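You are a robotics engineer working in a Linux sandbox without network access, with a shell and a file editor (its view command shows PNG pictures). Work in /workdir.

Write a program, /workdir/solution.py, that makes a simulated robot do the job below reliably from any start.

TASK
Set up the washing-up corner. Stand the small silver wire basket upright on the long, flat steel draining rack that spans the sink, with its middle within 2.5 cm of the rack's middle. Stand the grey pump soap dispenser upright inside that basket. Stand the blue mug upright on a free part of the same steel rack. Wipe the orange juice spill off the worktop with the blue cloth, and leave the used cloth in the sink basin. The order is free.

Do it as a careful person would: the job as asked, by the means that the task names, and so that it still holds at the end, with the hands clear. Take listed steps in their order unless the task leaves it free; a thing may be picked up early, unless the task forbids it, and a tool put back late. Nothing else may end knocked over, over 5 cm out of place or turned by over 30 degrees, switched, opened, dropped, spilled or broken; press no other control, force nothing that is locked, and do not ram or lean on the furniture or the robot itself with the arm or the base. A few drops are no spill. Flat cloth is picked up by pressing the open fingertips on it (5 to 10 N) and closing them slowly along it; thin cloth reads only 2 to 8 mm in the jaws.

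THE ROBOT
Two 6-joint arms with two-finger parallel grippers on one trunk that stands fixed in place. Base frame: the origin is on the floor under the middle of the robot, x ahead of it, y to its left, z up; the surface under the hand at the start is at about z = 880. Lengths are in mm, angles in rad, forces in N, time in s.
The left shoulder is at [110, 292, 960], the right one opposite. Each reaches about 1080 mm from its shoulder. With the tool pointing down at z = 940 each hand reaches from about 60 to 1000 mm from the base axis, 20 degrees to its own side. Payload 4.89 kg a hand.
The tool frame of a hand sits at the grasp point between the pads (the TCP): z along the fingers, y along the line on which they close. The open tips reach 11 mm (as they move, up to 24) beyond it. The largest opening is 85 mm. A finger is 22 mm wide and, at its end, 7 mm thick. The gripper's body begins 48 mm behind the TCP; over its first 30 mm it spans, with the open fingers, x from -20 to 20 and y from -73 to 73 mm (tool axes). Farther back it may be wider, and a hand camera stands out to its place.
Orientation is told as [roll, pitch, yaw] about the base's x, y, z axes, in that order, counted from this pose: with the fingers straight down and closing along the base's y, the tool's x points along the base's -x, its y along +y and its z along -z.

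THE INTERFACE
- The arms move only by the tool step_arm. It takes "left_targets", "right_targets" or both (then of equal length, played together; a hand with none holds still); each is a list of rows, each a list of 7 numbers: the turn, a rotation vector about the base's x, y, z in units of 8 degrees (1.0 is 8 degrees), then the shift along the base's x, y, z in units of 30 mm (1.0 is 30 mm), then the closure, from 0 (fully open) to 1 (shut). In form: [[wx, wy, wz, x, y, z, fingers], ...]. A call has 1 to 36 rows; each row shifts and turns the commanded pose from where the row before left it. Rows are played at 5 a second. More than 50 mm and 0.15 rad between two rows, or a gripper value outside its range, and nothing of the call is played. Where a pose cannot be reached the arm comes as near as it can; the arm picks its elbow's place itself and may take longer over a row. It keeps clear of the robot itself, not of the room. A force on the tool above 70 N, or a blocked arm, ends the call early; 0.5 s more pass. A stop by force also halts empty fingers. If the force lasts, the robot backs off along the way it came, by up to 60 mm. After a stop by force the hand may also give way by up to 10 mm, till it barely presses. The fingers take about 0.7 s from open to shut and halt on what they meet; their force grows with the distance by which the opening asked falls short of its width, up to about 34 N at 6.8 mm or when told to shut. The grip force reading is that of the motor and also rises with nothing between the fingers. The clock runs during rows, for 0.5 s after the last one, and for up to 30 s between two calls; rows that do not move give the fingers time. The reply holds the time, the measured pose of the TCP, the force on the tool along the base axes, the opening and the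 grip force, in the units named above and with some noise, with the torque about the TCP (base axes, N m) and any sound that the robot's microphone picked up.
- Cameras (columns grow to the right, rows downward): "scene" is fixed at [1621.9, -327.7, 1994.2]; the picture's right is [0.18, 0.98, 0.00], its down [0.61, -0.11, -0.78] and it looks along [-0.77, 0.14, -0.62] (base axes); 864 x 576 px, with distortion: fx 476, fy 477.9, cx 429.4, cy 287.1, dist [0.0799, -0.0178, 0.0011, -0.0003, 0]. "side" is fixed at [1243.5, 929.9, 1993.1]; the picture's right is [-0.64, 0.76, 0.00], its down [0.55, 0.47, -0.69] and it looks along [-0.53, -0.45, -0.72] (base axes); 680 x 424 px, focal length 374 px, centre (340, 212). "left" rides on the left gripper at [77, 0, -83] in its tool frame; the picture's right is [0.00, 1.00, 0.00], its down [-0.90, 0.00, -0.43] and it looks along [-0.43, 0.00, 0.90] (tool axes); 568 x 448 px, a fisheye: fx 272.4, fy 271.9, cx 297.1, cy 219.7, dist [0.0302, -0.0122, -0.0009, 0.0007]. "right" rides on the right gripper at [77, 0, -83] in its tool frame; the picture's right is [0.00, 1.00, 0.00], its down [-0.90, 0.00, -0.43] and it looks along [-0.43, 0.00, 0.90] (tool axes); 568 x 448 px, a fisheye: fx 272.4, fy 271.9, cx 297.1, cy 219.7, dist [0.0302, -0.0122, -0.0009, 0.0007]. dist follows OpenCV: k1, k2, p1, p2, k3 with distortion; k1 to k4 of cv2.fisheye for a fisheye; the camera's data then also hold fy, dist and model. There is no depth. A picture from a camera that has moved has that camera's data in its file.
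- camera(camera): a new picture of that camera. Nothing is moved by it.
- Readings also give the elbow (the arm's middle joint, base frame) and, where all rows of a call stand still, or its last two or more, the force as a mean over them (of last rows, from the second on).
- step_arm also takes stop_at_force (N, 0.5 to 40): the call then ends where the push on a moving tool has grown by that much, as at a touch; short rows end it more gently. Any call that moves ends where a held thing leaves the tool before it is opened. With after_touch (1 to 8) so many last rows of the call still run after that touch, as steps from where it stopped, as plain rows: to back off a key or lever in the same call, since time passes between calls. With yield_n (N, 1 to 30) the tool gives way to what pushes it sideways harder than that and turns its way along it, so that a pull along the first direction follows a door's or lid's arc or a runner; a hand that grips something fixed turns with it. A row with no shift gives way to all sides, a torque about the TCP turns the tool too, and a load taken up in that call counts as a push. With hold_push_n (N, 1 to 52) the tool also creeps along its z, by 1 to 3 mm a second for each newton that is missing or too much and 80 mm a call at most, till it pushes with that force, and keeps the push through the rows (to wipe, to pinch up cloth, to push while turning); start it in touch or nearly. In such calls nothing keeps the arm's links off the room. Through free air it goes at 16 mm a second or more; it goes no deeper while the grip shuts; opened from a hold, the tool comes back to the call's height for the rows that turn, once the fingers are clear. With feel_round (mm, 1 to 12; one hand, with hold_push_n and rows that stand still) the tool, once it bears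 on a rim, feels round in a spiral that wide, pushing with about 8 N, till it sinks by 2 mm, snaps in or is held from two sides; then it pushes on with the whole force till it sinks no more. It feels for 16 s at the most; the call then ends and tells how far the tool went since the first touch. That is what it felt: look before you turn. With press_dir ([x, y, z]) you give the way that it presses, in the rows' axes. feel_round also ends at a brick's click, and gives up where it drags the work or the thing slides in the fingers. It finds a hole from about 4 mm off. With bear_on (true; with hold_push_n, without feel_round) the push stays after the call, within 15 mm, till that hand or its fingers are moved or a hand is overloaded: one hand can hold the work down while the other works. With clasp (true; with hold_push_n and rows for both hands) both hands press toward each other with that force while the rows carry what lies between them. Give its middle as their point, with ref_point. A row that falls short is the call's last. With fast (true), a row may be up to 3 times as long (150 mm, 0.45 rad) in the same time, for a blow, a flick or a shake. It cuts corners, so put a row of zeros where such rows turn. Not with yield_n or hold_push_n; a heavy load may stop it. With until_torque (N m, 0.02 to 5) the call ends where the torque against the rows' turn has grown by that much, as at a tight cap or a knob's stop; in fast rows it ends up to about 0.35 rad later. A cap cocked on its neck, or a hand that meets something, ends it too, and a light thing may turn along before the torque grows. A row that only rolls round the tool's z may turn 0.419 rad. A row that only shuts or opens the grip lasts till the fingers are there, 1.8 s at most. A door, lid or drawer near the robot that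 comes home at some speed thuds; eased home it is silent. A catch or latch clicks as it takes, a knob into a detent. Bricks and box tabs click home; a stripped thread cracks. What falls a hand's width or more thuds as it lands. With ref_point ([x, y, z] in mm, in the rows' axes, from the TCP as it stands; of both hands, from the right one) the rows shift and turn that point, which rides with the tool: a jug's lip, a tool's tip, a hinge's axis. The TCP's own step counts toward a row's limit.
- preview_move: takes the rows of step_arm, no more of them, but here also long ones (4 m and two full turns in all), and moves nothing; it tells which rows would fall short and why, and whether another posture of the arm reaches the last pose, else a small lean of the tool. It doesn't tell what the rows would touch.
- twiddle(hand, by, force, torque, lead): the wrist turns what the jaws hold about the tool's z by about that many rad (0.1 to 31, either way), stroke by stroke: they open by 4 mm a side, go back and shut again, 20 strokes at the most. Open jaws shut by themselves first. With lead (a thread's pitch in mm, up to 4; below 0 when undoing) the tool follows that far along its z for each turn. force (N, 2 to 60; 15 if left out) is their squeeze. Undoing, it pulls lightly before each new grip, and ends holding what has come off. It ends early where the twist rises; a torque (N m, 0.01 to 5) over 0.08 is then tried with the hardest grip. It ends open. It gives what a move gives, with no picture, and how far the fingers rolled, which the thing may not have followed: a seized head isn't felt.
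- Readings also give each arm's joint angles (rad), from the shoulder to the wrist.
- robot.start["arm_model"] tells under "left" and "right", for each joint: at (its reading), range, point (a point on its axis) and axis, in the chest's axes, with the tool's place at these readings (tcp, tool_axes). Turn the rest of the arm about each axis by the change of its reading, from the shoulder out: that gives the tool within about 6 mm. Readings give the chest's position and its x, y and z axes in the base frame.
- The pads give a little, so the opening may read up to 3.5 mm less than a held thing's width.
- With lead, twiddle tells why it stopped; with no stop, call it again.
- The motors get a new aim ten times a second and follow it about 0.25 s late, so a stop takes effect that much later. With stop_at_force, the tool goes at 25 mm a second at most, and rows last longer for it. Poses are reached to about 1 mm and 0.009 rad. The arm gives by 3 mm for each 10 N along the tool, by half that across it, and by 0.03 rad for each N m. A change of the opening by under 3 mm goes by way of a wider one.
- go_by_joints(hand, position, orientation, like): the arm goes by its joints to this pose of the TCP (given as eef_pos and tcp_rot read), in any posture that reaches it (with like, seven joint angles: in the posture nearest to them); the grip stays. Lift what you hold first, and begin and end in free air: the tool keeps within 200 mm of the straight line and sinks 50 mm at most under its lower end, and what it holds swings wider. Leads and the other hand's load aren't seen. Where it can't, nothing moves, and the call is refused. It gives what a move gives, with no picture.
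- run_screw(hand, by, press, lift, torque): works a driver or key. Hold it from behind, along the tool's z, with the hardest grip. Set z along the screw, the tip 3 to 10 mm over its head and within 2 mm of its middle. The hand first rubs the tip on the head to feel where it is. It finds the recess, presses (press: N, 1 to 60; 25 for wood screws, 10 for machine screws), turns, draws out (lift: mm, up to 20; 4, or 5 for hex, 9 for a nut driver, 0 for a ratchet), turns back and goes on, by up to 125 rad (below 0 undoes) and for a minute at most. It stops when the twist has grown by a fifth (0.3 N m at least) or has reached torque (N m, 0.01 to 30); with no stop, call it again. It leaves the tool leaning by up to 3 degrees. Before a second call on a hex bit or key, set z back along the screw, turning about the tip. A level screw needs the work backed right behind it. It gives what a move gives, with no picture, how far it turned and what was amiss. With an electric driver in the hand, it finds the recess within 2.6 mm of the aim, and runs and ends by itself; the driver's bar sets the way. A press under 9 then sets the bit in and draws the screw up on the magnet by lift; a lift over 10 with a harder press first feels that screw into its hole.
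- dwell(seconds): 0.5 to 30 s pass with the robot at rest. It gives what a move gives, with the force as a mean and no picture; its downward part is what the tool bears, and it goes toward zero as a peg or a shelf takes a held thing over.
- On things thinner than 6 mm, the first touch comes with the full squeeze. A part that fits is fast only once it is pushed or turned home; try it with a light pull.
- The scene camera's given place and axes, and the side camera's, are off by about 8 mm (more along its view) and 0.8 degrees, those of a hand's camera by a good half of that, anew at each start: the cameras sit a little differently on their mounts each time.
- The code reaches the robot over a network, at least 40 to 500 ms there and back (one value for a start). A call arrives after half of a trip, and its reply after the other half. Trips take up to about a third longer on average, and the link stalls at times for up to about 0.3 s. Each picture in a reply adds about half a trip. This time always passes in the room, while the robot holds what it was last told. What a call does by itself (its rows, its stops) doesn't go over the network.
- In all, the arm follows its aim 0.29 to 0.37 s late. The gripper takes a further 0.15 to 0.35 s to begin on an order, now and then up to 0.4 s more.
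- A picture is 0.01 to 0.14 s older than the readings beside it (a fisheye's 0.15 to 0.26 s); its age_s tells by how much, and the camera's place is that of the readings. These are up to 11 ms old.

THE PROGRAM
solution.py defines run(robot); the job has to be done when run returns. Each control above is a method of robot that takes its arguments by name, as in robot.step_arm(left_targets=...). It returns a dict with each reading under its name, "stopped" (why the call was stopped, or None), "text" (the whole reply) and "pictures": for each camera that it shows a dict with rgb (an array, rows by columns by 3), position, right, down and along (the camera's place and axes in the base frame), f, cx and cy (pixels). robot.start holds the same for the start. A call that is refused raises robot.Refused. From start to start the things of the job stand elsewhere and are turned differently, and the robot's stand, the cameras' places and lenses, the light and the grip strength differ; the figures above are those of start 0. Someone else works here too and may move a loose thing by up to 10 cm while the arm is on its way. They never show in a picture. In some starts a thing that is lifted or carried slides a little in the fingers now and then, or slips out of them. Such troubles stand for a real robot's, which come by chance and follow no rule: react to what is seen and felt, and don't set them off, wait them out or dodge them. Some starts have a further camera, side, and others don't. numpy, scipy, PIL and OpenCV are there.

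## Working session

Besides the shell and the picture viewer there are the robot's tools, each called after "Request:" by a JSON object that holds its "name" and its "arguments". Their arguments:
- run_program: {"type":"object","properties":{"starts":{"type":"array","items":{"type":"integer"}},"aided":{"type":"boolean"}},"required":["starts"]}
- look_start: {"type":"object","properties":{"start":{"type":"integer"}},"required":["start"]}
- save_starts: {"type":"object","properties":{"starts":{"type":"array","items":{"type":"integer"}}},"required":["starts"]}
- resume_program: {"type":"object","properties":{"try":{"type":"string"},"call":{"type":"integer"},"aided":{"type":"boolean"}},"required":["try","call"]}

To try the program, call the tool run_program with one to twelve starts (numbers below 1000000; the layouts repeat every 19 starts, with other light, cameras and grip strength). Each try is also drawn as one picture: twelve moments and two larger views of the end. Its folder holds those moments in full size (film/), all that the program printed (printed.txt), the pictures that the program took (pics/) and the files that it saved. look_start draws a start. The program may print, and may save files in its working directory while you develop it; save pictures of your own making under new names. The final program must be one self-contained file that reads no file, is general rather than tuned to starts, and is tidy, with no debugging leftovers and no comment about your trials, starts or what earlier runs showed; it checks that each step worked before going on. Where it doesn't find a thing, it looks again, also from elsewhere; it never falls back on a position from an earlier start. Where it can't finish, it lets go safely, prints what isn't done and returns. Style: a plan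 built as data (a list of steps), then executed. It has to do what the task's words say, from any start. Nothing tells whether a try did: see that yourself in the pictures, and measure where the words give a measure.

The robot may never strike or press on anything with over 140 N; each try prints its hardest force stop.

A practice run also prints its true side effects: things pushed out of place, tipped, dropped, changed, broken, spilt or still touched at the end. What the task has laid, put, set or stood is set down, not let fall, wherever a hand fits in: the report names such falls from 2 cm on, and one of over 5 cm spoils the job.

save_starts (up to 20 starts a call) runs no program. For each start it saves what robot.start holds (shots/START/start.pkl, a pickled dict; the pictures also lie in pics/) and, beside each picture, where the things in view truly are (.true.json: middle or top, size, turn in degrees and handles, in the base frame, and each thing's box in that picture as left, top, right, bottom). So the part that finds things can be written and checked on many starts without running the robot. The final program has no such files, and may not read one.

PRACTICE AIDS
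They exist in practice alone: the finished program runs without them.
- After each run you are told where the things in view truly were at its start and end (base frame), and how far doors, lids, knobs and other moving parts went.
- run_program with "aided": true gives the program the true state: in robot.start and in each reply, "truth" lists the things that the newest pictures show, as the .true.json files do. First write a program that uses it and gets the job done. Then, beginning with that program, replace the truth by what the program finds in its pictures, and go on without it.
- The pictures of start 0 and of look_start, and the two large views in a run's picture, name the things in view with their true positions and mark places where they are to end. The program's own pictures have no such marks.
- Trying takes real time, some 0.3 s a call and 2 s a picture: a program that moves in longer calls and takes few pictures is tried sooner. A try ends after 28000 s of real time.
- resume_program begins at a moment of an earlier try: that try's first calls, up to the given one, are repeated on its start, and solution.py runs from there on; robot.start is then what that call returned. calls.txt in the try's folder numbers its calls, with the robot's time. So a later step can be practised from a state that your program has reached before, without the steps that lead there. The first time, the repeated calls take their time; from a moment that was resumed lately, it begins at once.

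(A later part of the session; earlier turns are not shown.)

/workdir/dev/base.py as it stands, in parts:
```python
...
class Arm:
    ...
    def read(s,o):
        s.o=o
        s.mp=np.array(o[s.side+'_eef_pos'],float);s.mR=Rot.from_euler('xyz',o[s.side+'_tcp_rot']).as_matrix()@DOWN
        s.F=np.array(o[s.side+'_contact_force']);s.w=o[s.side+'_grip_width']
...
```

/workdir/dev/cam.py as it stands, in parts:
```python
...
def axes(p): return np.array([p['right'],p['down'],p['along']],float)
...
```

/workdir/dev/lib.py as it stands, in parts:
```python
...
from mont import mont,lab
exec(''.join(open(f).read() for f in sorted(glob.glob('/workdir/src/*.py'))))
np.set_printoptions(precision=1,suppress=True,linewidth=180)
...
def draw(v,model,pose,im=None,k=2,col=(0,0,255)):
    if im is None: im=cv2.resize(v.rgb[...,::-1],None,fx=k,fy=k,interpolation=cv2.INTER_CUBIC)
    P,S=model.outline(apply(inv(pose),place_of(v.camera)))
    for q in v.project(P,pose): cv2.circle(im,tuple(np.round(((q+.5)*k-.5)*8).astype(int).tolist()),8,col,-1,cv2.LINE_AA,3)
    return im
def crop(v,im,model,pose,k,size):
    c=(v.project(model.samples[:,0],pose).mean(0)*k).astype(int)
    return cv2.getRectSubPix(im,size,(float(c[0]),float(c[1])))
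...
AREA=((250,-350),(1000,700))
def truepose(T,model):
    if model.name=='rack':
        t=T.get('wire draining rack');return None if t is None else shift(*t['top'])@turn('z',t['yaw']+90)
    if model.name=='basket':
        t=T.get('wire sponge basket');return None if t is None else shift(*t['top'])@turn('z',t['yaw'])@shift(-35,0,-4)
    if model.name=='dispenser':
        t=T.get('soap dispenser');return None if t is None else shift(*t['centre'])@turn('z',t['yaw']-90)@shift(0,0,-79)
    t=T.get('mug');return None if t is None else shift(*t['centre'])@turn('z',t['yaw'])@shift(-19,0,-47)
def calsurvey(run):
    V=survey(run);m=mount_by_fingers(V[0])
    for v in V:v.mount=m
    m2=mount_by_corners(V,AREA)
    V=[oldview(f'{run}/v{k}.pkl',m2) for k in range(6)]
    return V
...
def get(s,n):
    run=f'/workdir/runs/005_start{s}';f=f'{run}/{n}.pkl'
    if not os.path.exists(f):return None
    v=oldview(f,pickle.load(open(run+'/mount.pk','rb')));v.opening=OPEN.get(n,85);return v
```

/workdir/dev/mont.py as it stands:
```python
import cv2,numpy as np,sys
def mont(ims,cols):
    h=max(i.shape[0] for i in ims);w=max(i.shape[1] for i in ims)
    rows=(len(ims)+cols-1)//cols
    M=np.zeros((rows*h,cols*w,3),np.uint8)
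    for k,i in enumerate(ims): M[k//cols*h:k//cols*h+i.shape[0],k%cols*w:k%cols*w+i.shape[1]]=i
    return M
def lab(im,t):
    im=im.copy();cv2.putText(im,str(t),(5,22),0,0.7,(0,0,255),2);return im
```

```bash
cd /workdir && cat > src/1_head.py <<'E'
"""Set up the washing-up corner: basket on the rack, soap dispenser in the basket,
mug on the rack, spill wiped off, cloth in the sink.

The left arm does the work. Rigid things are found by fitting line models to the
pictures of its hand camera, the cloth and the spill by their colour.
Lengths are in mm and angles in degrees. A pose is a 4 x 4 matrix, in the base frame
unless another is named.
"""
from copy import copy
from dataclasses import dataclass
from functools import cached_property
from itertools import combinations, product

import cv2
import numpy as np
from scipy import ndimage
from scipy.optimize import least_squares
from scipy.spatial.transform import Rotation

WORKTOP = 880.0
RACK_FLOOR = WORKTOP - 31
CARRY_HEIGHT = WORKTOP + 80       # of the foot of a carried thing
SAFE_HEIGHT = WORKTOP + 310       # of the hand, over all that stands on the worktop
WORK_AREA = ((240, -380), (1050, 760))
ATTEMPTS = 5

UP = np.array([0.0, 0.0, 1.0])
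FINGERS_DOWN = np.diag([-1.0, 1.0, -1.0, 1.0])
BLURS = (4, 3, 2, 2, 1.5, 1, 1, 1, 0.7, 0.7)


class Setback(Exception):
    """Something went wrong that another attempt may mend."""


# ---------------------------------------------------------------- geometry

def shift(x=0.0, y=0.0, z=0.0):
    pose = np.eye(4)
    pose[:3, 3] = x, y, z
    return pose


def turn(axis, degrees):
    pose = np.eye(4)
    pose[:3, :3] = Rotation.from_euler(axis, degrees, degrees=True).as_matrix()
    return pose


def nudges(steps):
    """Poses from rows of a shift and a rotation vector."""
    steps = np.atleast_2d(steps)
    poses = np.tile(np.eye(4), (len(steps), 1, 1))
    poses[:, :3, :3] = Rotation.from_rotvec(steps[:, 3:], degrees=True).as_matrix()
    poses[:, :3, 3] = steps[:, :3]
    return poses


def inv(pose):
    return np.linalg.inv(pose)


def place_of(pose):
    return pose[:3, 3]


def apply(pose, points):
    """The points in the outer frame of one pose, or of each of several."""
    offset = pose[:, None, :3, 3] if pose.ndim > 2 else pose[:3, 3]
    return np.asarray(points, float) @ np.swapaxes(pose[..., :3, :3], -1, -2) + offset


def yaw_of(pose):
    return np.degrees(np.arctan2(-pose[0, 1], pose[1, 1]))


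def tilt_of(pose):
    return np.degrees(np.arccos(np.clip(pose[2, 2], -1, 1)))


def rotation_between(start, end):
    return Rotation.from_matrix(end[:3, :3] @ start[:3, :3].T).as_rotvec(degrees=True)


def gap(a, b):
    """Distance and angle between two poses."""
    return np.linalg.norm(place_of(a) - place_of(b)), np.linalg.norm(rotation_between(a, b))


def between(start, end, pace):
    """Poses on the straight way to `end`, at most `pace` apart; the yaw never passes through 180."""
    spin = yaw_of(end) - yaw_of(start)
    tip = rotation_between(start, turn('z', -spin) @ end)
    count = int(max(gap(start, end)[0] / pace, (abs(spin) + np.linalg.norm(tip)) / (0.17 * pace))) + 1
    poses = []
    for part in np.arange(1, count + 1) / count:
        pose = turn('z', part * spin) @ nudges([0, 0, 0, *(part * tip)])[0] @ start
        pose[:3, 3] = (1 - part) * place_of(start) + part * place_of(end)
        poses.append(pose)
    return poses


def at_height(pose, z):
    return shift(z=z - pose[2, 3]) @ pose


def around(place, reach):
    return np.asarray(place[:2]) - reach, np.asarray(place[:2]) + reach


def hand_pose(place, yaw=0.0, lean=0.0):
    """Fingers down, leaning so that they point away from the camera's side of the hand."""
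    return shift(*place) @ turn('z', yaw) @ turn('y', -lean) @ FINGERS_DOWN
E
cat > src/2_view.py <<'E'


# ---------------------------------------------------------------- pictures

class View:
    """One picture of the hand camera and the pose of the hand that took it."""

    def __init__(self, picture, hand, opening, mount):
        self.rgb = np.ascontiguousarray(picture['rgb'])
        self.focal = np.array([picture['f'], picture['fy']])
        self.centre = np.array([picture['cx'], picture['cy']])
        self.dist = np.asarray(picture['dist'], float)
        self.hand, self.opening, self.mount = hand, opening, mount
        self.fields = {}

    @property
    def camera(self):
        return self.hand @ self.mount

    def bend(self, angle):
        a2, k = angle * angle, self.dist
        return 1 + a2 * (k[0] + a2 * (k[1] + a2 * (k[2] + a2 * k[3])))

    def project(self, points, pose=np.eye(4)):
        c = apply(inv(self.camera) @ pose, points)
        r = np.hypot(c[..., 0], c[..., 1]) + 1e-9
        angle = np.minimum(np.arctan2(r, c[..., 2]), 1.5)
        return c[..., :2] * (angle * self.bend(angle) / r)[..., None] * self.focal + self.centre

    def ray(self, pixel):
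        """The unit ray through a pixel, in the camera's own axes."""
        xy = (pixel - self.centre) / self.focal
        bent = angle = np.linalg.norm(xy) + 1e-9
        for _ in range(6):
            angle = bent / self.bend(angle)
        return np.r_[xy * np.sin(angle) / bent, np.cos(angle)]

    @staticmethod
    def sample(image, pixels):
        grid = pixels.reshape(-1, pixels.shape[-2], 2).astype(np.float32)
        return cv2.remap(image, grid, None, cv2.INTER_LINEAR).reshape(pixels.shape[:-1] + image.shape[2:])

    def cover(self, mask, points, pose):
        cv2.fillConvexPoly(mask, cv2.convexHull(self.project(points, pose).astype(np.int32)), 0)

    @cached_property
    def clear(self):
        """1 where the picture shows the room, 0 on the gripper and outside the lens."""
        mask = np.zeros(self.rgb.shape[:2], np.float32)
        cv2.circle(mask, tuple(int(c) for c in self.centre), int(1.1 * self.focal[0]), 1, -1)
        for part in gripper_parts(self.opening):
            self.cover(mask, part, self.hand)
        return cv2.erode(mask, np.ones((7, 7)), borderValue=0)

    def with_mask(self, mask):
        other = copy(self)
        other.clear, other.fields = mask, {}
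        return other

    def without(self, thing, pose):
        """This view with a thing blanked out."""
        mask = np.ones_like(self.clear)
        self.cover(mask, thing.points, pose)
        return self.with_mask(self.clear * cv2.erode(mask, np.ones((9, 9))))

    def lines(self, blur):
        """The doubled direction of the edge at each pixel, of a length up to 1."""
        if blur not in self.fields:
            self.fields[blur] = cv2.GaussianBlur(edge_field(self.rgb) * self.clear[..., None], (0, 0), blur)
        return self.fields[blur]

    @cached_property
    def balanced(self):
        """Red, green and blue, scaled so that the pale worktop is 1 in each."""
        rgb = cv2.GaussianBlur(self.rgb.astype(np.float32), (0, 0), 0.8)
        seen = rgb[self.clear > 0]
        level = np.percentile(seen.mean(1), 70)
        seen = seen[seen.max(1) < 250]
        pale = seen[seen.mean(1) >= np.percentile(seen.mean(1), 60)]
        cast = np.median(pale / pale.mean(1, keepdims=True), 0)
        return np.moveaxis(rgb / (level * cast).astype(np.float32), -1, 0)

    @property
    def blue(self):
        r, g, b = self.balanced
        return np.clip(((b - r) / (b + 0.1) - 0.1) / 0.1, 0, 1) * (b > g - 0.01) * self.clear

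    @property
    def orange(self):
        r, g, b = self.balanced
        hue = (g - b) / np.maximum(r - b, 1e-3)
        return np.clip(((r - b) / (r + 0.1) - 0.15) / 0.1, 0, 1) * (hue > 0.25) * (hue < 0.8) * self.clear

    @property
    def pale(self):
        r, _, b = self.balanced
        return (r > 0.5) * (np.abs(r - b) < 0.12) * self.clear


def gripper_parts(opening):
    """Corner points of the gripper's convex parts, in the tool frame."""
    def slab(depth, outline):
        return np.array([(x, y, z) for y, z in outline for x in (-depth, depth)], float)

    y = opening / 2
    tip = np.sqrt(57.0 ** 2 - (y - 5) ** 2) - 33.4
    finger = slab(10, [(y, tip), (y + 8.5, tip), (y + 14, tip - 20), (y + 14, tip - 40), (y, tip - 40)])
    knuckle = slab(19.5, [(y + 3, tip - 43), (y + 13, tip - 41), (y + 32, tip - 54), (y + 33, tip - 70),
                          (60, -62), (42, -90), (5, -84)])
    palm = slab(32, [(-29, -63), (29, -63), (40, -100), (-40, -100)])
    return [part * (1, side, 1) for part in (finger, knuckle) for side in (1, -1)] + [palm]


def edge_field(rgb):
    image = cv2.GaussianBlur(rgb.astype(np.float32), (0, 0), 0.7)
    gx, gy = (cv2.Sobel(image, cv2.CV_32F, *order) / 8 for order in ((1, 0), (0, 1)))
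    xx, yy, xy = (gx * gx).mean(2), (gy * gy).mean(2), (gx * gy).mean(2)
    grain = 1.0 + 0.012 * image.mean(2)
    scale = (np.sqrt(xx + yy) + 2 * grain) * np.sqrt(xx + yy + grain ** 2)
    return np.dstack([yy - xx, -2 * xy]) / scale[..., None]


class Map:
    """A level grid over an area; rows run along y and columns along x."""

    def __init__(self, area, cell):
        self.low, self.cell = np.asarray(area[0], float), cell
        self.x, self.y = np.meshgrid(*(np.arange(area[0][i], area[1][i], cell) for i in (0, 1)))

    def pixels(self, view, z):
        return view.project(np.dstack([self.x, self.y, np.full(self.x.shape, z)]))

    def place(self, column_row):
        return self.low + self.cell * np.asarray(column_row, float)

    def places(self, mask):
        return np.column_stack([self.x[mask], self.y[mask]])

    def share(self, views, colour, z):
        """How much of this colour the views that see a cell show there."""
        total, seen = 0.0, 0.0
        for view in views:
            pixels = self.pixels(view, z)
            total, seen = total + view.sample(getattr(view, colour), pixels), seen + view.sample(view.clear, pixels)
        return total / np.maximum(seen, min(2, len(views)))


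@dataclass
class Patch:
    """A level patch of colour: its cells, and the middle and radius of the widest circle in it."""
    cells: np.ndarray
    middle: np.ndarray
    radius: float


def widest_patch(views, colour, area, z):
    grid = Map(area, 3.0)
    mask = ndimage.binary_closing(grid.share(views, colour, z) > 0.7, iterations=2)
    depth = ndimage.distance_transform_edt(mask)
    deepest = np.unravel_index(ndimage.gaussian_filter(depth, 2).argmax(), depth.shape)
    labels = ndimage.label(mask)[0]
    return Patch(grid.places(mask & (labels == labels[deepest])), np.r_[grid.place(deepest[::-1]), z],
                 grid.cell * depth[deepest])
E
cat > src/3_models.py <<'E'


# ---------------------------------------------------------------- the things

def edge(path, faces=((0, 0, 0), (0, 0, 0)), spacing=6.0):
    """Samples along a path: point, step, and the normals of the two faces that show it (0: a wire)."""
    path = np.asarray(path, float)
    run = np.r_[0, np.cumsum(np.linalg.norm(np.diff(path, axis=0), axis=1))]
    stops = np.linspace(0, run[-1], max(2, round(run[-1] / spacing)) + 1)
    marks = np.column_stack([np.interp(stops, run, axis) for axis in path.T])
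    return np.concatenate([((marks[1:] + marks[:-1]) / 2)[:, None], np.diff(marks, axis=0)[:, None],
                           np.tile(faces, (len(marks) - 1, 1, 1))], 1)


def ring(half_x, half_y, radius, z, face=0, spacing=6.0):
    """A level rounded rectangle: a wire (face 0), or the border of a top (1) or bottom (-1) face."""
    path = [(sx * (half_x - radius) + radius * np.cos(a), sy * (half_y - radius) + radius * np.sin(a), z)
            for k, (sx, sy) in enumerate([(1, 1), (-1, 1), (-1, -1), (1, -1)])
            for a in np.radians(np.linspace(90 * k, 90 * k + 90, 10))]
    samples = edge(path + path[:1], spacing=spacing)
    samples[:, 2], samples[:, 3] = abs(face) * np.cross(samples[:, 1], UP), face * UP
    return samples


def circle(radius, z, face):
    return ring(radius, radius, radius, z, face, spacing=4.0)


class Lines:
    """Edges, wires and the sides of upright cylinders (radius, bottom, top)."""

    def __init__(self, *edges, cylinders=()):
        self.samples, self.cylinders = np.concatenate(edges), cylinders
        self.points = self.samples[:, 0]

    def seen_from(self, eye):
        """Points and steps of the lines that an eye at this place sees."""
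        facing = np.einsum('nkj,nj->nk', self.samples[:, 2:], eye - self.points).max(1) >= 0
        lines, distance = [self.samples[facing]], np.hypot(*eye[:2])
        for (radius, bottom, top), side in product(self.cylinders, (-1, 1)):
            if distance > radius:
                a = np.arctan2(eye[1], eye[0]) + side * np.arccos(radius / distance)
                lines.append(edge([(radius * np.cos(a), radius * np.sin(a), z) for z in (bottom, top)]))
        lines = np.concatenate(lines)
        return lines[:, 0], lines[:, 1]


@dataclass(eq=False)
class Thing:
    """A rigid thing, described in a frame at the middle of its foot."""
    name: str
    body: Lines
    period: int                   # the turn after which the body looks the same
    least_support: float
    mark: Lines = None            # the part that tells how it is turned
    blue_radius: float = 0.0      # of its wall, if that is blue
    grasps: tuple = ()            # a pose of the hand and its cost
    opening: float = 85.0         # of the fingers on their way in and out
    standoff: float = 70.0        # the length of that way
    widths: tuple = (0, 0)        # what the fingers read while they hold it
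    play: float = 0.0             # how far it can wobble across the pads
    weight: float = 0.0           # N

    @cached_property
    def points(self):
        return np.concatenate([part.points for part in (self.body, self.mark) if part])


RACK = Thing(
    'draining rack', period=180, least_support=0.2,
    body=Lines(ring(257.5, 83.5, 35, 28, spacing=10),
               *(edge([(x, -half, z), (x, half, z)], spacing=5)
                 for end, half, z in ((283, 80, 36), (257.5, 48, 28)) for x in (-end, end)),
               *(edge([(-150, y, 1), (150, y, 1)], spacing=20) for y in 19.1 * np.arange(-2.5, 3))))

BASKET = Thing(
    'wire basket', period=180, least_support=0.16,
    body=Lines(ring(72.5, 38.5, 15, 87), ring(70, 38, 15, 66.5), ring(67.5, 35, 15, 25),
               *(edge([(-70, y, 82), (-65, y, 14), (-57, y, 1), (57, y, 1), (65, y, 14), (70, y, 82)])
                 for y in (-19.5, 0, 19.5)),
               *(edge([(x, -36, 82), (x, -33, 14), (x, -27, 1), (x, 27, 1), (x, 33, 14), (x, 36, 82)])
                 for x in (-39, 0, 39))),
    mark=Lines(*(edge([(x, 41, z), (x, 50, z)], spacing=2) for x, z in ((38, 87), (38, 24), (-50, 87), (-50, 30)))),
    grasps=tuple((hand_pose((x, y, 72), yaw), abs(x) + 0.1 * yaw + 5 * (y < 0))
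                 for x, y, yaw in product((0, -19, 19), (36.5, -36.5), (0, 180))),
    opening=38, widths=(2, 10), play=1.5, weight=0.9)

DISPENSER = Thing(
    'soap dispenser', period=90, least_support=0.25,
    body=Lines(ring(29, 29, 4, 138.5, 1), ring(28.5, 28.5, 4, 0, -1), circle(16, 161, 1), circle(13, 200, 1),
               *(edge([(28.3 * x, 28.3 * y, 3), (28.3 * x, 28.3 * y, 135)], [(x, 0, 0), (0, y, 0)])
                 for x, y in product((-1, 1), repeat=2)),
               cylinders=[(16, 143, 160)]),
    mark=Lines(*(edge([(16, y, 197), (44, y, 192)], spacing=2) for y in (-3, 3))),
    grasps=tuple((turn('z', yaw) @ hand_pose((-10, 0, 117), lean=45), 0) for yaw in (0, 90, -90)),
    standoff=90, widths=(52, 64), weight=2.4)

MUG = Thing(
    'mug', period=5, least_support=0.3,
    body=Lines(circle(39, 94, 1), circle(35.5, 94.5, 1), circle(38, 0, -1), cylinders=[(38.5, 4, 92)]),
    mark=Lines(edge([(50, 0, 78), (64, 0, 72), (72, 0, 58), (71, 0, 42), (62, 0, 29), (50, 0, 23)], spacing=3)),
    blue_radius=38,
    grasps=tuple((hand_pose((0, 0, 64), yaw + back, lean), 0.15 * abs(yaw) + lean)
                 for yaw, back, lean in product(range(-48, 49, 12), (0, 180), (0, 15, 30))),
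    widths=(72, 82), weight=3.0)

OPEN_FINGERS = Lines(*(
    edge(np.multiply(path, (1, side, 1)), spacing=1.5) for side in (-1, 1) for path in (
        [(-9.9, 42.5, -26), (-9.9, 42.5, 9.5), (8.9, 42.5, 9.5)],
        [(8.9, 45.5, 9.5), (8.9, 51, 9.5), (8.9, 51, -26), (8.9, 45.5, -26), (8.9, 45.5, 9.5)])))


# ---------------------------------------------------------------- fitting line models

def tally(lines, views, poses, blur):
    """For each pose, the length of edge found along the lines, and the length of the lines in view."""
    found, seen = 0.0, 0.0
    for view in views:
        points, steps = lines.seen_from(apply(inv(poses[0]), place_of(view.camera)))
        pixels = view.project(points, poses)
        dx, dy = np.moveaxis(10 * (view.project(points + steps / 10, poses) - pixels), -1, 0)
        field, length = view.sample(view.lines(blur), pixels), np.hypot(dx, dy) + 1e-6
        found = found + ((field[..., 0] * (dx * dx - dy * dy) + field[..., 1] * 2 * dx * dy) / length).sum(1)
        seen = seen + (length * view.sample(view.clear, pixels)).sum(1)
    return found, seen


def merit(lines, views, poses, blur):
    """Lines on an edge count for a pose, bare ones against it, hidden ones not at all."""
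    found, seen = tally(lines, views, poses, blur)
    return found - 0.14 / np.sqrt(blur) * seen


def support(lines, views, pose):
    """How well the pictures' edges run along the lines in view, from 0 to 1."""
    found, seen = tally(lines, views, pose[None], BLURS[-1])
    return found[0] / (seen[0] + 40)


def refine(lines, views, pose, spread, frame=np.eye(4), blurs=BLURS):
    """The best pose near this one; `spread` gives the freedom to shift and turn in the thing's `frame`."""
    random, count = np.random.default_rng(0), 20 * np.count_nonzero(spread) + 10
    for blur, scale in zip(blurs, np.geomspace(1, 0.04, len(blurs))):
        steps = random.normal(size=(count, 6)) * spread * scale * random.uniform(0.3, 1.2, (count, 1))
        steps[0] = 0
        poses = pose @ frame @ nudges(steps) @ inv(frame)
        pose = poses[merit(lines, views, poses, blur).argmax()]
    return pose


def candidates(thing, views, area, floor, count=8):
    """The upright poses on this floor at which the thing's level lines match best."""
    points, steps = thing.body.points, thing.body.samples[:, 1]
    margin = np.linalg.norm(points[:, :2], axis=1).max() + 10
    padded = np.subtract(area[0], margin), np.add(area[1], margin)
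    fine, grid = Map(padded, 2.0), Map(padded, 4.0)
    size = int(margin / grid.cell)
    yaws = np.arange(0, thing.period, min(10, 800 / margin))
    scores = np.zeros((len(yaws),) + grid.x.shape, np.float32)
    level, layers = np.abs(steps[:, 2]) < 0.01, np.round(points[:, 2] / 14)
    for layer in np.unique(layers[level]):
        chosen = level & (layers == layer)
        field, seen = 0.0, 0.0
        for view in views:
            pixels = fine.pixels(view, floor + points[chosen, 2].mean())
            clear = view.sample(view.clear, pixels)[..., None]
            field, seen = field + edge_field(view.sample(view.rgb, pixels)) * clear, seen + clear
        field = cv2.GaussianBlur(field / np.maximum(seen, min(2, len(views))), (0, 0), 1.5)[::2, ::2]
        for score, spin in zip(scores, np.exp(1j * np.radians(yaws))):
            spots, ways = spin * (points[chosen] @ (1, 1j, 0)), spin * (steps[chosen] @ (1, 1j, 0))
            cells = np.round(spots / grid.cell) + size * (1 + 1j)
            kernel = np.zeros((2 * size + 1,) * 2, np.complex64)
            np.add.at(kernel, (cells.imag.astype(int), cells.real.astype(int)), (ways / np.abs(ways)) ** 2)
            for channel, part in enumerate((kernel.real, kernel.imag)):
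                score += cv2.filter2D(field[..., channel], -1, part, borderType=cv2.BORDER_CONSTANT)
    scores *= np.pad(np.ones(np.subtract(grid.x.shape, 2 * size), np.float32), size)
    peaks = np.argwhere((scores == ndimage.maximum_filter(scores, (3, 5, 5), mode='wrap')) & (scores > 0))
    peaks = peaks[np.argsort(-scores[tuple(peaks.T)])[:count]]
    return [shift(*grid.place((u, v)), floor) @ turn('z', yaws[k]) for k, v, u in peaks]


def blueness(views, poses, points):
    """The share of blue at those of a thing's points that are in view."""
    pixels = [view.project(points, poses) for view in views]
    blue = sum(view.sample(view.blue, at) for view, at in zip(views, pixels)).sum(-1)
    return blue / (sum(view.sample(view.clear, at) for view, at in zip(views, pixels)).sum(-1) + 1)


def looks_right(thing, views, pose):
    if thing.blue_radius and blueness(views, pose, circle(thing.blue_radius, 15, 0)[:, 0]) < 0.2:
        return False
    return support(thing.body, views, pose) > thing.least_support


def settle_upright(thing, views, pose):
    """The best pose near this one with the thing on the same floor."""
    spin = 0 if thing.period < 10 else min(4, 300 / np.abs(thing.points[:, :2]).max())
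    return refine(thing.body, views, pose, (4, 4, 0, 0, 0, spin))


def best_fit(thing, views, poses):
    """The most convincing of these rough poses, refined, or None."""
    poses = [pose for pose in (settle_upright(thing, views, pose) for pose in poses) if looks_right(thing, views, pose)]
    return max(poses, key=lambda pose: merit(thing.body, views, pose[None], BLURS[-1])[0], default=None)


def orient(thing, views, pose):
    """The pose, turned till the thing's mark is where the pictures show it, or else away from the robot."""
    poses = np.array([pose @ turn('z', yaw) for yaw in range(0, 360, thing.period)])
    if thing.mark is None:
        return poses[poses[:, 0, 0].argmax()]
    if thing.blue_radius:
        scores = ndimage.gaussian_filter1d(blueness(views, poses, thing.mark.points), 1.5, mode='wrap')
        return poses[scores.argmax()]
    return max(poses, key=lambda turned: support(thing.mark, views, turned))


def fit_in_hand(thing, view, expected):
    """The pose of a held thing, which may have slid along the pads or swung between them."""
    pads, play = inv(expected) @ view.hand, thing.play
    steps = np.random.default_rng(0).normal(size=(1500, 6)) * (16, 0, 20, 2 * play, 12, 0)
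    steps[0] = 0
    poses = view.hand @ nudges(steps) @ inv(pads)
    starts = [expected, *poses[np.argsort(-merit(thing.body, [view], poses, 5))[:6]]]
    fits = [refine(thing.body, [view], pose, (4, play, 4, play, 3, play), pads) for pose in starts]
    return max(fits, key=lambda pose: merit(thing.body, [view], pose[None], 1)[0] * (1 - sum(gap(pose, expected)) / 500))
E
cat > src/4_calib.py <<'E'


# ---------------------------------------------------------------- camera calibration

def mount_by_fingers(view):
    """The camera's pose on the hand, shifted till the open fingers show where they are."""
    whole = [view.with_mask(np.ones_like(view.clear))]
    fits = [refine(OPEN_FINGERS, whole, view.hand @ shift(*offset), (4, 4, 4, 0, 0, 0), blurs=(6, 4) + BLURS)
            for offset in product((-4, 4), repeat=3)]
    pose = max(fits, key=lambda fit: support(OPEN_FINGERS, whole, fit))
    return inv(pose) @ view.camera if support(OPEN_FINGERS, whole, pose) > 0.5 else view.mount


def mount_by_corners(views):
    """The camera's pose on the hand, turned about the fingers till corners seen in two views meet."""
    pairs, rays = matching_corners(views)
    hands = np.array([view.hand for view in views])

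    def turned(angles):
        return nudges([0, 0, 0, *angles])[0] @ views[0].mount

    def misfit(angles):
        cameras = (hands @ turned(angles))[pairs]
        normals = np.cross(*np.einsum('nkij,nkj->kni', cameras[..., :3, :3], rays))
        baselines = cameras[:, 1, :3, 3] - cameras[:, 0, :3, 3]
        return np.r_[(baselines * normals).sum(1) / np.linalg.norm(normals, axis=1), angles]

    best = np.zeros(3)
    for scale in (3.0, 1.0, 0.4) if len(pairs) >= 40 else ():
        best = least_squares(misfit, best, loss='cauchy', f_scale=scale).x
    return turned(best)


def matching_corners(views, patch=8, reach=13):
    """Pairs of views that show the same corner on the worktop, and their rays to it."""
    grid, z, rim = Map(WORK_AREA, 1.3), WORKTOP + 5, patch + reach
    flat, usable, pairs, rays = [], [], [], []
    for view in views:
        pixels = grid.pixels(view, z)
        flat.append(view.sample(cv2.cvtColor(view.rgb, cv2.COLOR_RGB2GRAY).astype(np.float32), pixels))
        usable.append(cv2.erode((view.sample(view.clear, pixels) > 0.99).astype(np.uint8),
                                np.ones((2 * rim + 3,) * 2), borderValue=0))
    for i, j in combinations(range(len(views)), 2):
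        corners = cv2.goodFeaturesToTrack(flat[i], 250, 0.004, 7, mask=usable[i] & usable[j], blockSize=7)
        for u, v in [] if corners is None else corners[:, 0].astype(int):
            peak = sharp_peak(cv2.matchTemplate(flat[j][v - rim:v + rim + 1, u - rim:u + rim + 1],
                                                flat[i][v - patch:v + patch + 1, u - patch:u + patch + 1],
                                                cv2.TM_CCOEFF_NORMED))
            if peak is not None:
                pairs.append((i, j))
                rays.append([view.ray(view.project([*grid.place(cell), z]))
                             for view, cell in ((views[i], (u, v)), (views[j], peak - reach + (u, v)))])
    return np.array(pairs), np.array(rays)


def sharp_peak(fit):
    """Column and row of a high peak that falls off to all sides, else None."""
    _, best, _, (u, v) = cv2.minMaxLoc(fit)
    if best < 0.85 or not (0 < u < fit.shape[1] - 1 and 0 < v < fit.shape[0] - 1):
        return None
    p = fit[v - 1:v + 2, u - 1:u + 2].astype(float)
    mixed = (p[0, 0] + p[2, 2] - p[0, 2] - p[2, 0]) / 4
    curve = np.array([[p[1, 0] + p[1, 2] - 2 * best, mixed], [mixed, p[0, 1] + p[2, 1] - 2 * best]])
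    steep, shallow = np.linalg.eigvalsh(curve)
    if shallow > min(-0.01, 0.15 * steep):
        return None
    return np.array([u, v]) - np.linalg.solve(curve, [(p[1, 2] - p[1, 0]) / 2, (p[2, 1] - p[0, 1]) / 2])
E
python - <<'E'
s=open('/workdir/dev/lib.py').read()
s=s.replace('DOWN[','FINGERS_DOWN[').replace("model.outline(","getattr(model,'body',model).seen_from(").replace("model.samples[:,0]","model.points")
s=s.replace("model.name=='rack'","model is RACK").replace("model.name=='basket'","model is BASKET").replace("model.name=='dispenser'","model is DISPENSER").replace("mount_by_corners(V,AREA)","mount_by_corners(V)")
s=s.replace("sorted(glob.glob('/workdir/src/*.py'))","sorted(glob.glob('/workdir/src/*.py'))")
s+='''
def err(M,p,p0):
    if p is None:return 'None'
    return f"{place_of(p)-place_of(p0)} {(yaw_of(p)-yaw_of(p0)+180)%360-180:.0f}".replace('  ',' ')
'''
open('/workdir/dev/lib.py','w').write(s)
E
cat > dev/t9.py <<'E'
from lib import *
for s in (2,15,12,3,9):
    run=f'runs/005_start{s}';V=calsurvey(run);m=V[0].mount;pickle.dump(m,open(run+'/mount.pk','wb'))
    T={}
    for v in V:T.update(v.truth)
    c=widest_patch(V,'blue',WORK_AREA,893);o=widest_patch(V,'orange',WORK_AREA,881)
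    print(s,'cloth',c.middle,round(c.radius),'spill',o.middle,round(o.radius),len(o.cells)*9)
    for M,names in ((RACK,'b5 b6 d4 b4'),(BASKET,'b0 b1 b5 b6 d6'),(DISPENSER,'d0 d1 d6'),(MUG,'m0 m1 m2 m6')):
        p0=truepose(T,M);t=time.time()
        p=best_fit(M,V,candidates(M,V,WORK_AREA,RACK_FLOOR if M is RACK else 880));p=orient(M,V,p)
        out=f'  {M.name[-6:]} {err(M,p,p0)} {support(M.body,V,p):.2f} {time.time()-t:.1f}s'
        for n in names.split():
            v=get(s,n)
            if v is None or truepose(v.truth,M) is None:continue
            p0=truepose(v.truth,M);C=candidates(M,[v],around(place_of(p0),130),p0[2,3])
            p=best_fit(M,[v],C)
            other=max([support(M.body,[v],q) for q in (settle_upright(M,[v],c) for c in C) if gap(q,p0)[0]>12],default=0)
            out+=f' | {n} '+(f'{err(M,orient(M,[v],p),p0)} {support(M.body,[v],p):.2f}' if p is not None else 'None')+f'/{other:.2f}'
        print(out)
E
python dev/t9.py
cat > dev/t11.py <<'E'
from lib import *
NM={BASKET:'wire sponge basket',DISPENSER:'soap dispenser',MUG:'mug'}
for s in (2,15,12,3,9):
  for M,ref,names in ((BASKET,'b2','b3 b4'),(DISPENSER,'d2','d3 d4 d5'),(MUG,'m3','m4 m5')):
    r=get(s,ref)
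    if r is None:continue
    grip=inv(r.hand)@truepose(r.truth,M)
    if M is not BASKET: grip[1,3]=0
    for n in names.split():
        v=get(s,n)
        if v is None:continue
        e=v.hand@grip;p=fit_in_hand(M,v,e);T=v.truth.get(NM[M])
        if M is BASKET: est=apply(p,[35,0,4]);tr=T['top']
        elif M is DISPENSER: est=apply(p,[0,0,79]);tr=T['centre']
        else: est=apply(p,[19,0,47]);tr=T['centre']
        print(s,n,f'{support(M.body,[v],p):.2f}',est-tr,round(tilt_of(p),1),T.get('tilt'),np.array(gap(p,e)),end=' | ')
    print()
E
python dev/t11.py
```

```text
2 cloth [ 459. -188.  893.] 72 spill [378. 316. 881.] 28 3735
  g rack [2. 0.3 0. ] 0 0.39 7.2s | b5 [-1.7 0.8 0. ] -0 0.46/0.46 | b6 [-6.9 0.8 0. ] -0 0.43/0.41 | d4 [22.9 70.  0. ] 21 0.22/0.22 | b4 [-39.7 -36.  0. ] 0 0.49/0.49
  basket [-0.2 0.1 0. ] -0 0.28 3.7s | b0 [-0.1 0.2 0. ] -1 0.36/0.25 | b1 [0.2 0.6 0. ] 0 0.47/0.31 | b5 [ 0.5 -0.9 0. ] 1 0.37/0.35 | b6 [ 0.4 -1.9 0. ] 0 0.34/0.18
  penser [0.2 0.1 0. ] -1 0.40 1.9s | d0 [0.2 0.3 0. ] 0 0.45/0.23 | d1 [0. 0.6 0. ] 0 0.48/0.16
  mug [-0.9 -0.7 0. ] 2 0.54 1.1s
15 cloth [ 459. -188.  893.] 72 spill [381. 310. 881.] 27 3492
  g rack [0.2 0.2 0. ] 0 0.29 7.2s | b5 [-0.8 0.9 0. ] 0 0.37/0.32 | b6 [0.5 0.8 0. ] 0 0.34/0.30 | d4 None/0.08 | b4 [-66.8 -74.9  0. ] -0 0.34/0.34
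  basket [-0.3 0.3 0. ] -0 0.22 3.4s | b0 [-1.3 0.4 0. ] 2 0.28/0.19 | b1 [-0.4 0.  0. ] 1 0.39/0.25 | b5 [-142.8 -23.1  0. ] -1 0.29/0.29 | b6 [-1.5 -0.4 0. ] -0 0.26/0.16
  penser [0.3 0.2 0. ] -1 0.38 1.9s | d0 [0.2 0.6 0. ] 0 0.41/0.16 | d1 [-0.1 0.9 0. ] -1 0.45/0.20
  mug [-0.6 -1.6 0. ] 5 0.51 1.1s
12 cloth [ 459. -188.  893.] 73 spill [378. 316. 881.] 28 3627
  g rack [ 0.3 -0.1 0. ] 0 0.35 7.5s | b5 [-71.2  0.1  0. ] -0 0.48/0.48 | b6 [-29.7  0.9  0. ] 0 0.36/0.36 | d4 [43.8 -6.6 0. ] -1 0.21/0.21 | b4 [0.1 1.5 0. ] 0 0.44/0.44
  basket [-2.3 -0.6 0. ] 1 0.25 3.4s | b0 [-2.6 -0.1 0. ] 0 0.33/0.23 | b1 [0.3 0.4 0. ] 1 0.44/0.27 | b5 [-139.8 -43.7  0. ] -0 0.33/0.33 | b6 [-0.1 -0.6 0. ] 0 0.28/0.17 | d6 [-2.3 -0.7 0. ] -1 0.22/0.17
  penser [0.3 0.1 0. ] -1 0.39 1.7s | d0 [ 1.1 -0.2 0. ] 1 0.39/0.25 | d1 [-0.2 1.4 0. ] 0 0.48/0.22 | d6 [-3.1 -0.5 0. ] -1 0.40/0.19
  mug [-2. -1.5 0. ] -2 0.54 1.0s | m0 [-1.1 -1.1 0. ] 3 0.48/0.25 | m1 [-1. -0.9 0. ] 3 0.46/0.24 | m2 [-1.1 -1.1 0. ] 3 0.44/0.26 | m6 None/0.32
3 cloth [ 564. -188.  893.] 69 spill [477. 319. 881.] 28 3654
  g rack [-3.4 0.5 0. ] 0 0.35 6.5s | b5 [-72.4  0.8  0. ] 0 0.46/0.46 | b6 [-30.3  0.7  0. ] 0 0.37/0.37 | d4 None/0.19 | b4 [-14.3  1.9  0. ] 0 0.47/0.47
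  basket [-1.5 0.6 0. ] 1 0.27 3.6s | b0 [-0.5 0.6 0. ] -1 0.35/0.24 | b1 [-0.4 0.5 0. ] 1 0.46/0.29 | b5 [-0.3 -2.  0. ] 1 0.36/0.32 | b6 [ 0.1 -2.1 0. ] -0 0.31/0.18 | d6 [-2.6 -1.4 0. ] -1 0.22/0.16
  penser [0.2 0.1 0. ] -1 0.36 1.7s | d0 [1. 0.6 0. ] 0 0.44/0.25 | d1 [0.3 0.1 0. ] 1 0.50/0.22 | d6 [ 2.7 -0.9 0. ] 0 0.43/0.18
  mug [-1.5 -0.5 0. ] 5 0.52 1.0s | m0 [-0.6 -0.9 0. ] 0 0.50/0.39 | m1 [-0.9 -0.3 0. ] 0 0.52/0.34 | m2 [-0.7 -1.5 0. ] 0 0.44/0.30 | m6 [-67.3 -31.8  0. ] -125 0.33/0.33
9 cloth [ 456. -188.  893.] 72 spill [381. 310. 881.] 27 3528
  g rack [0.2 0. 0. ] 0 0.32 7.5s | b5 [-1.1 0.6 0. ] 0 0.40/0.42 | b6 [-4.8 0.8 0. ] 0 0.36/0.33 | d4 [ 41.7 -91.9  0. ] -17 0.20/0.20 | b4 [-17.6 -55.4  0. ] -0 0.39/0.39
  basket [-0.4 0.6 0. ] -1 0.25 3.9s | b0 [-0.9 0.5 0. ] 1 0.30/0.20 | b1 [-0.8 0.5 0. ] 1 0.38/0.24 | b5 [-143.7 -26.1  0. ] -1 0.35/0.35 | b6 [-3. -2.5 0. ] 1 0.29/0.18 | d6 [-3.1 -0.9 0. ] 0 0.24/0.17
  penser [0.1 0.4 0. ] -1 0.37 2.1s | d0 [-0.6 1.2 0. ] 0 0.41/0.20 | d1 [-0.5 -0.9 0. ] -0 0.47/0.19 | d6 [-0.4 -0.7 0. ] 0 0.41/0.17
  mug [-0.8 -2.2 0. ] 5 0.52 1.2s | m0 None/0.23 | m1 None/0.23 | m2 [-0.3 -1.4 0. ] -0 0.47/0.20 | m6 None/0.30
2 b3 0.54 [-1.1  0.8 -2.1] 4.0 None [1.6 3.6] | 2 b4 0.45 [-2.2 -1.3 -2.1] 2.2 None [5.6 1.7] | 
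2 d3 0.20 [ 1.8  9.4 58.4] 6.7 1 [20.6  6.4] | 2 d4 0.20 [-17.1   1.4  25.1] 14.3 1 [54.9 14. ] | 2 d5 0.20 [-14.4   1.8  23.1] 10.8 1 [53.5 10.7] | 
15 b3 0.48 [-1.   1.1 -1.1] 4.2 None [6.9 4.3] | 15 b4 0.39 [-0.6 -1.2 -1.7] 0.9 None [10.   1.2] | 
15 d3 0.51 [-0.5 -9.6 41.6] 11.6 13 [47.6 11.9] | 15 d4 0.43 [18.1 -0.1 50.6] 19.6 19 [58.6 19.9] | 15 d5 0.37 [22.5  0.7 40.8] 30.4 29 [74.9 30.6] | 
12 b3 0.48 [-1.4  3.  -3. ] 3.5 None [2.6 3.6] | 12 b4 0.41 [-1.8 -2.3 -1.4] 2.0 None [2.1 1.8] | 
12 d3 0.63 [ 0.7 -1.1  1.3] 0.5 1 [3.1 0.2] | 12 d4 0.51 [1.  0.6 1.7] 0.9 1 [2.6 0.1] | 12 d5 0.52 [0.4 0.3 1.3] 0.7 1 [3.  0.7] | 
12 m4 0.55 [-0.7 -0.9  1.5] 2.0 0 [2.4 1.5] | 12 m5 0.59 [-0.2 -0.8  1.4] 2.4 1 [2.7 1.4] | 
3 b3 0.50 [-1.1  0.5 -1.3] 3.9 None [0.8 2.8] | 3 b4 0.44 [-2.   0.1 -1.5] 4.1 None [1.8 3.3] | 
3 d3 0.66 [ 0.1 -0.6  1.7] 0.3 0 [1.5 0.2] | 3 d4 0.60 [ 0.9 -0.5  1.5] 0.3 0 [1.7 0.3] | 3 d5 0.51 [1.  0.3 1.8] 0.5 0 [1.4 0.6] | 
3 m4 0.52 [0.1 0.4 0.1] 1.3 1 [0.9 0.7] | 3 m5 0.58 [-0.6  0.4  0.2] 1.3 0 [0.9 1.1] | 
9 b3 0.42 [-0.4  2.5 -0.6] 2.7 None [3.1 2.2] | 9 b4 0.38 [-0.1 -0.6 -3.1] 1.9 None [3.3 1.3] | 
9 d3 0.59 [-0.5 -1.1 -1. ] 1.5 0 [3.4 1.5] | 9 d4 0.49 [ 0.7  0.1 -1.7] 1.7 0 [4.4 1.6] | 9 d5 0.53 [ 1.1 -0.3  1.4] 0.5 0 [1.5 0.3] | 
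9 m4 0.55 [ 0.8 -1.   1.6] 1.5 1 [2.6 1.4] | 9 m5 0.57 [ 1.  -1.4  2.4] 1.4 0 [2.7 1.5] | 
```

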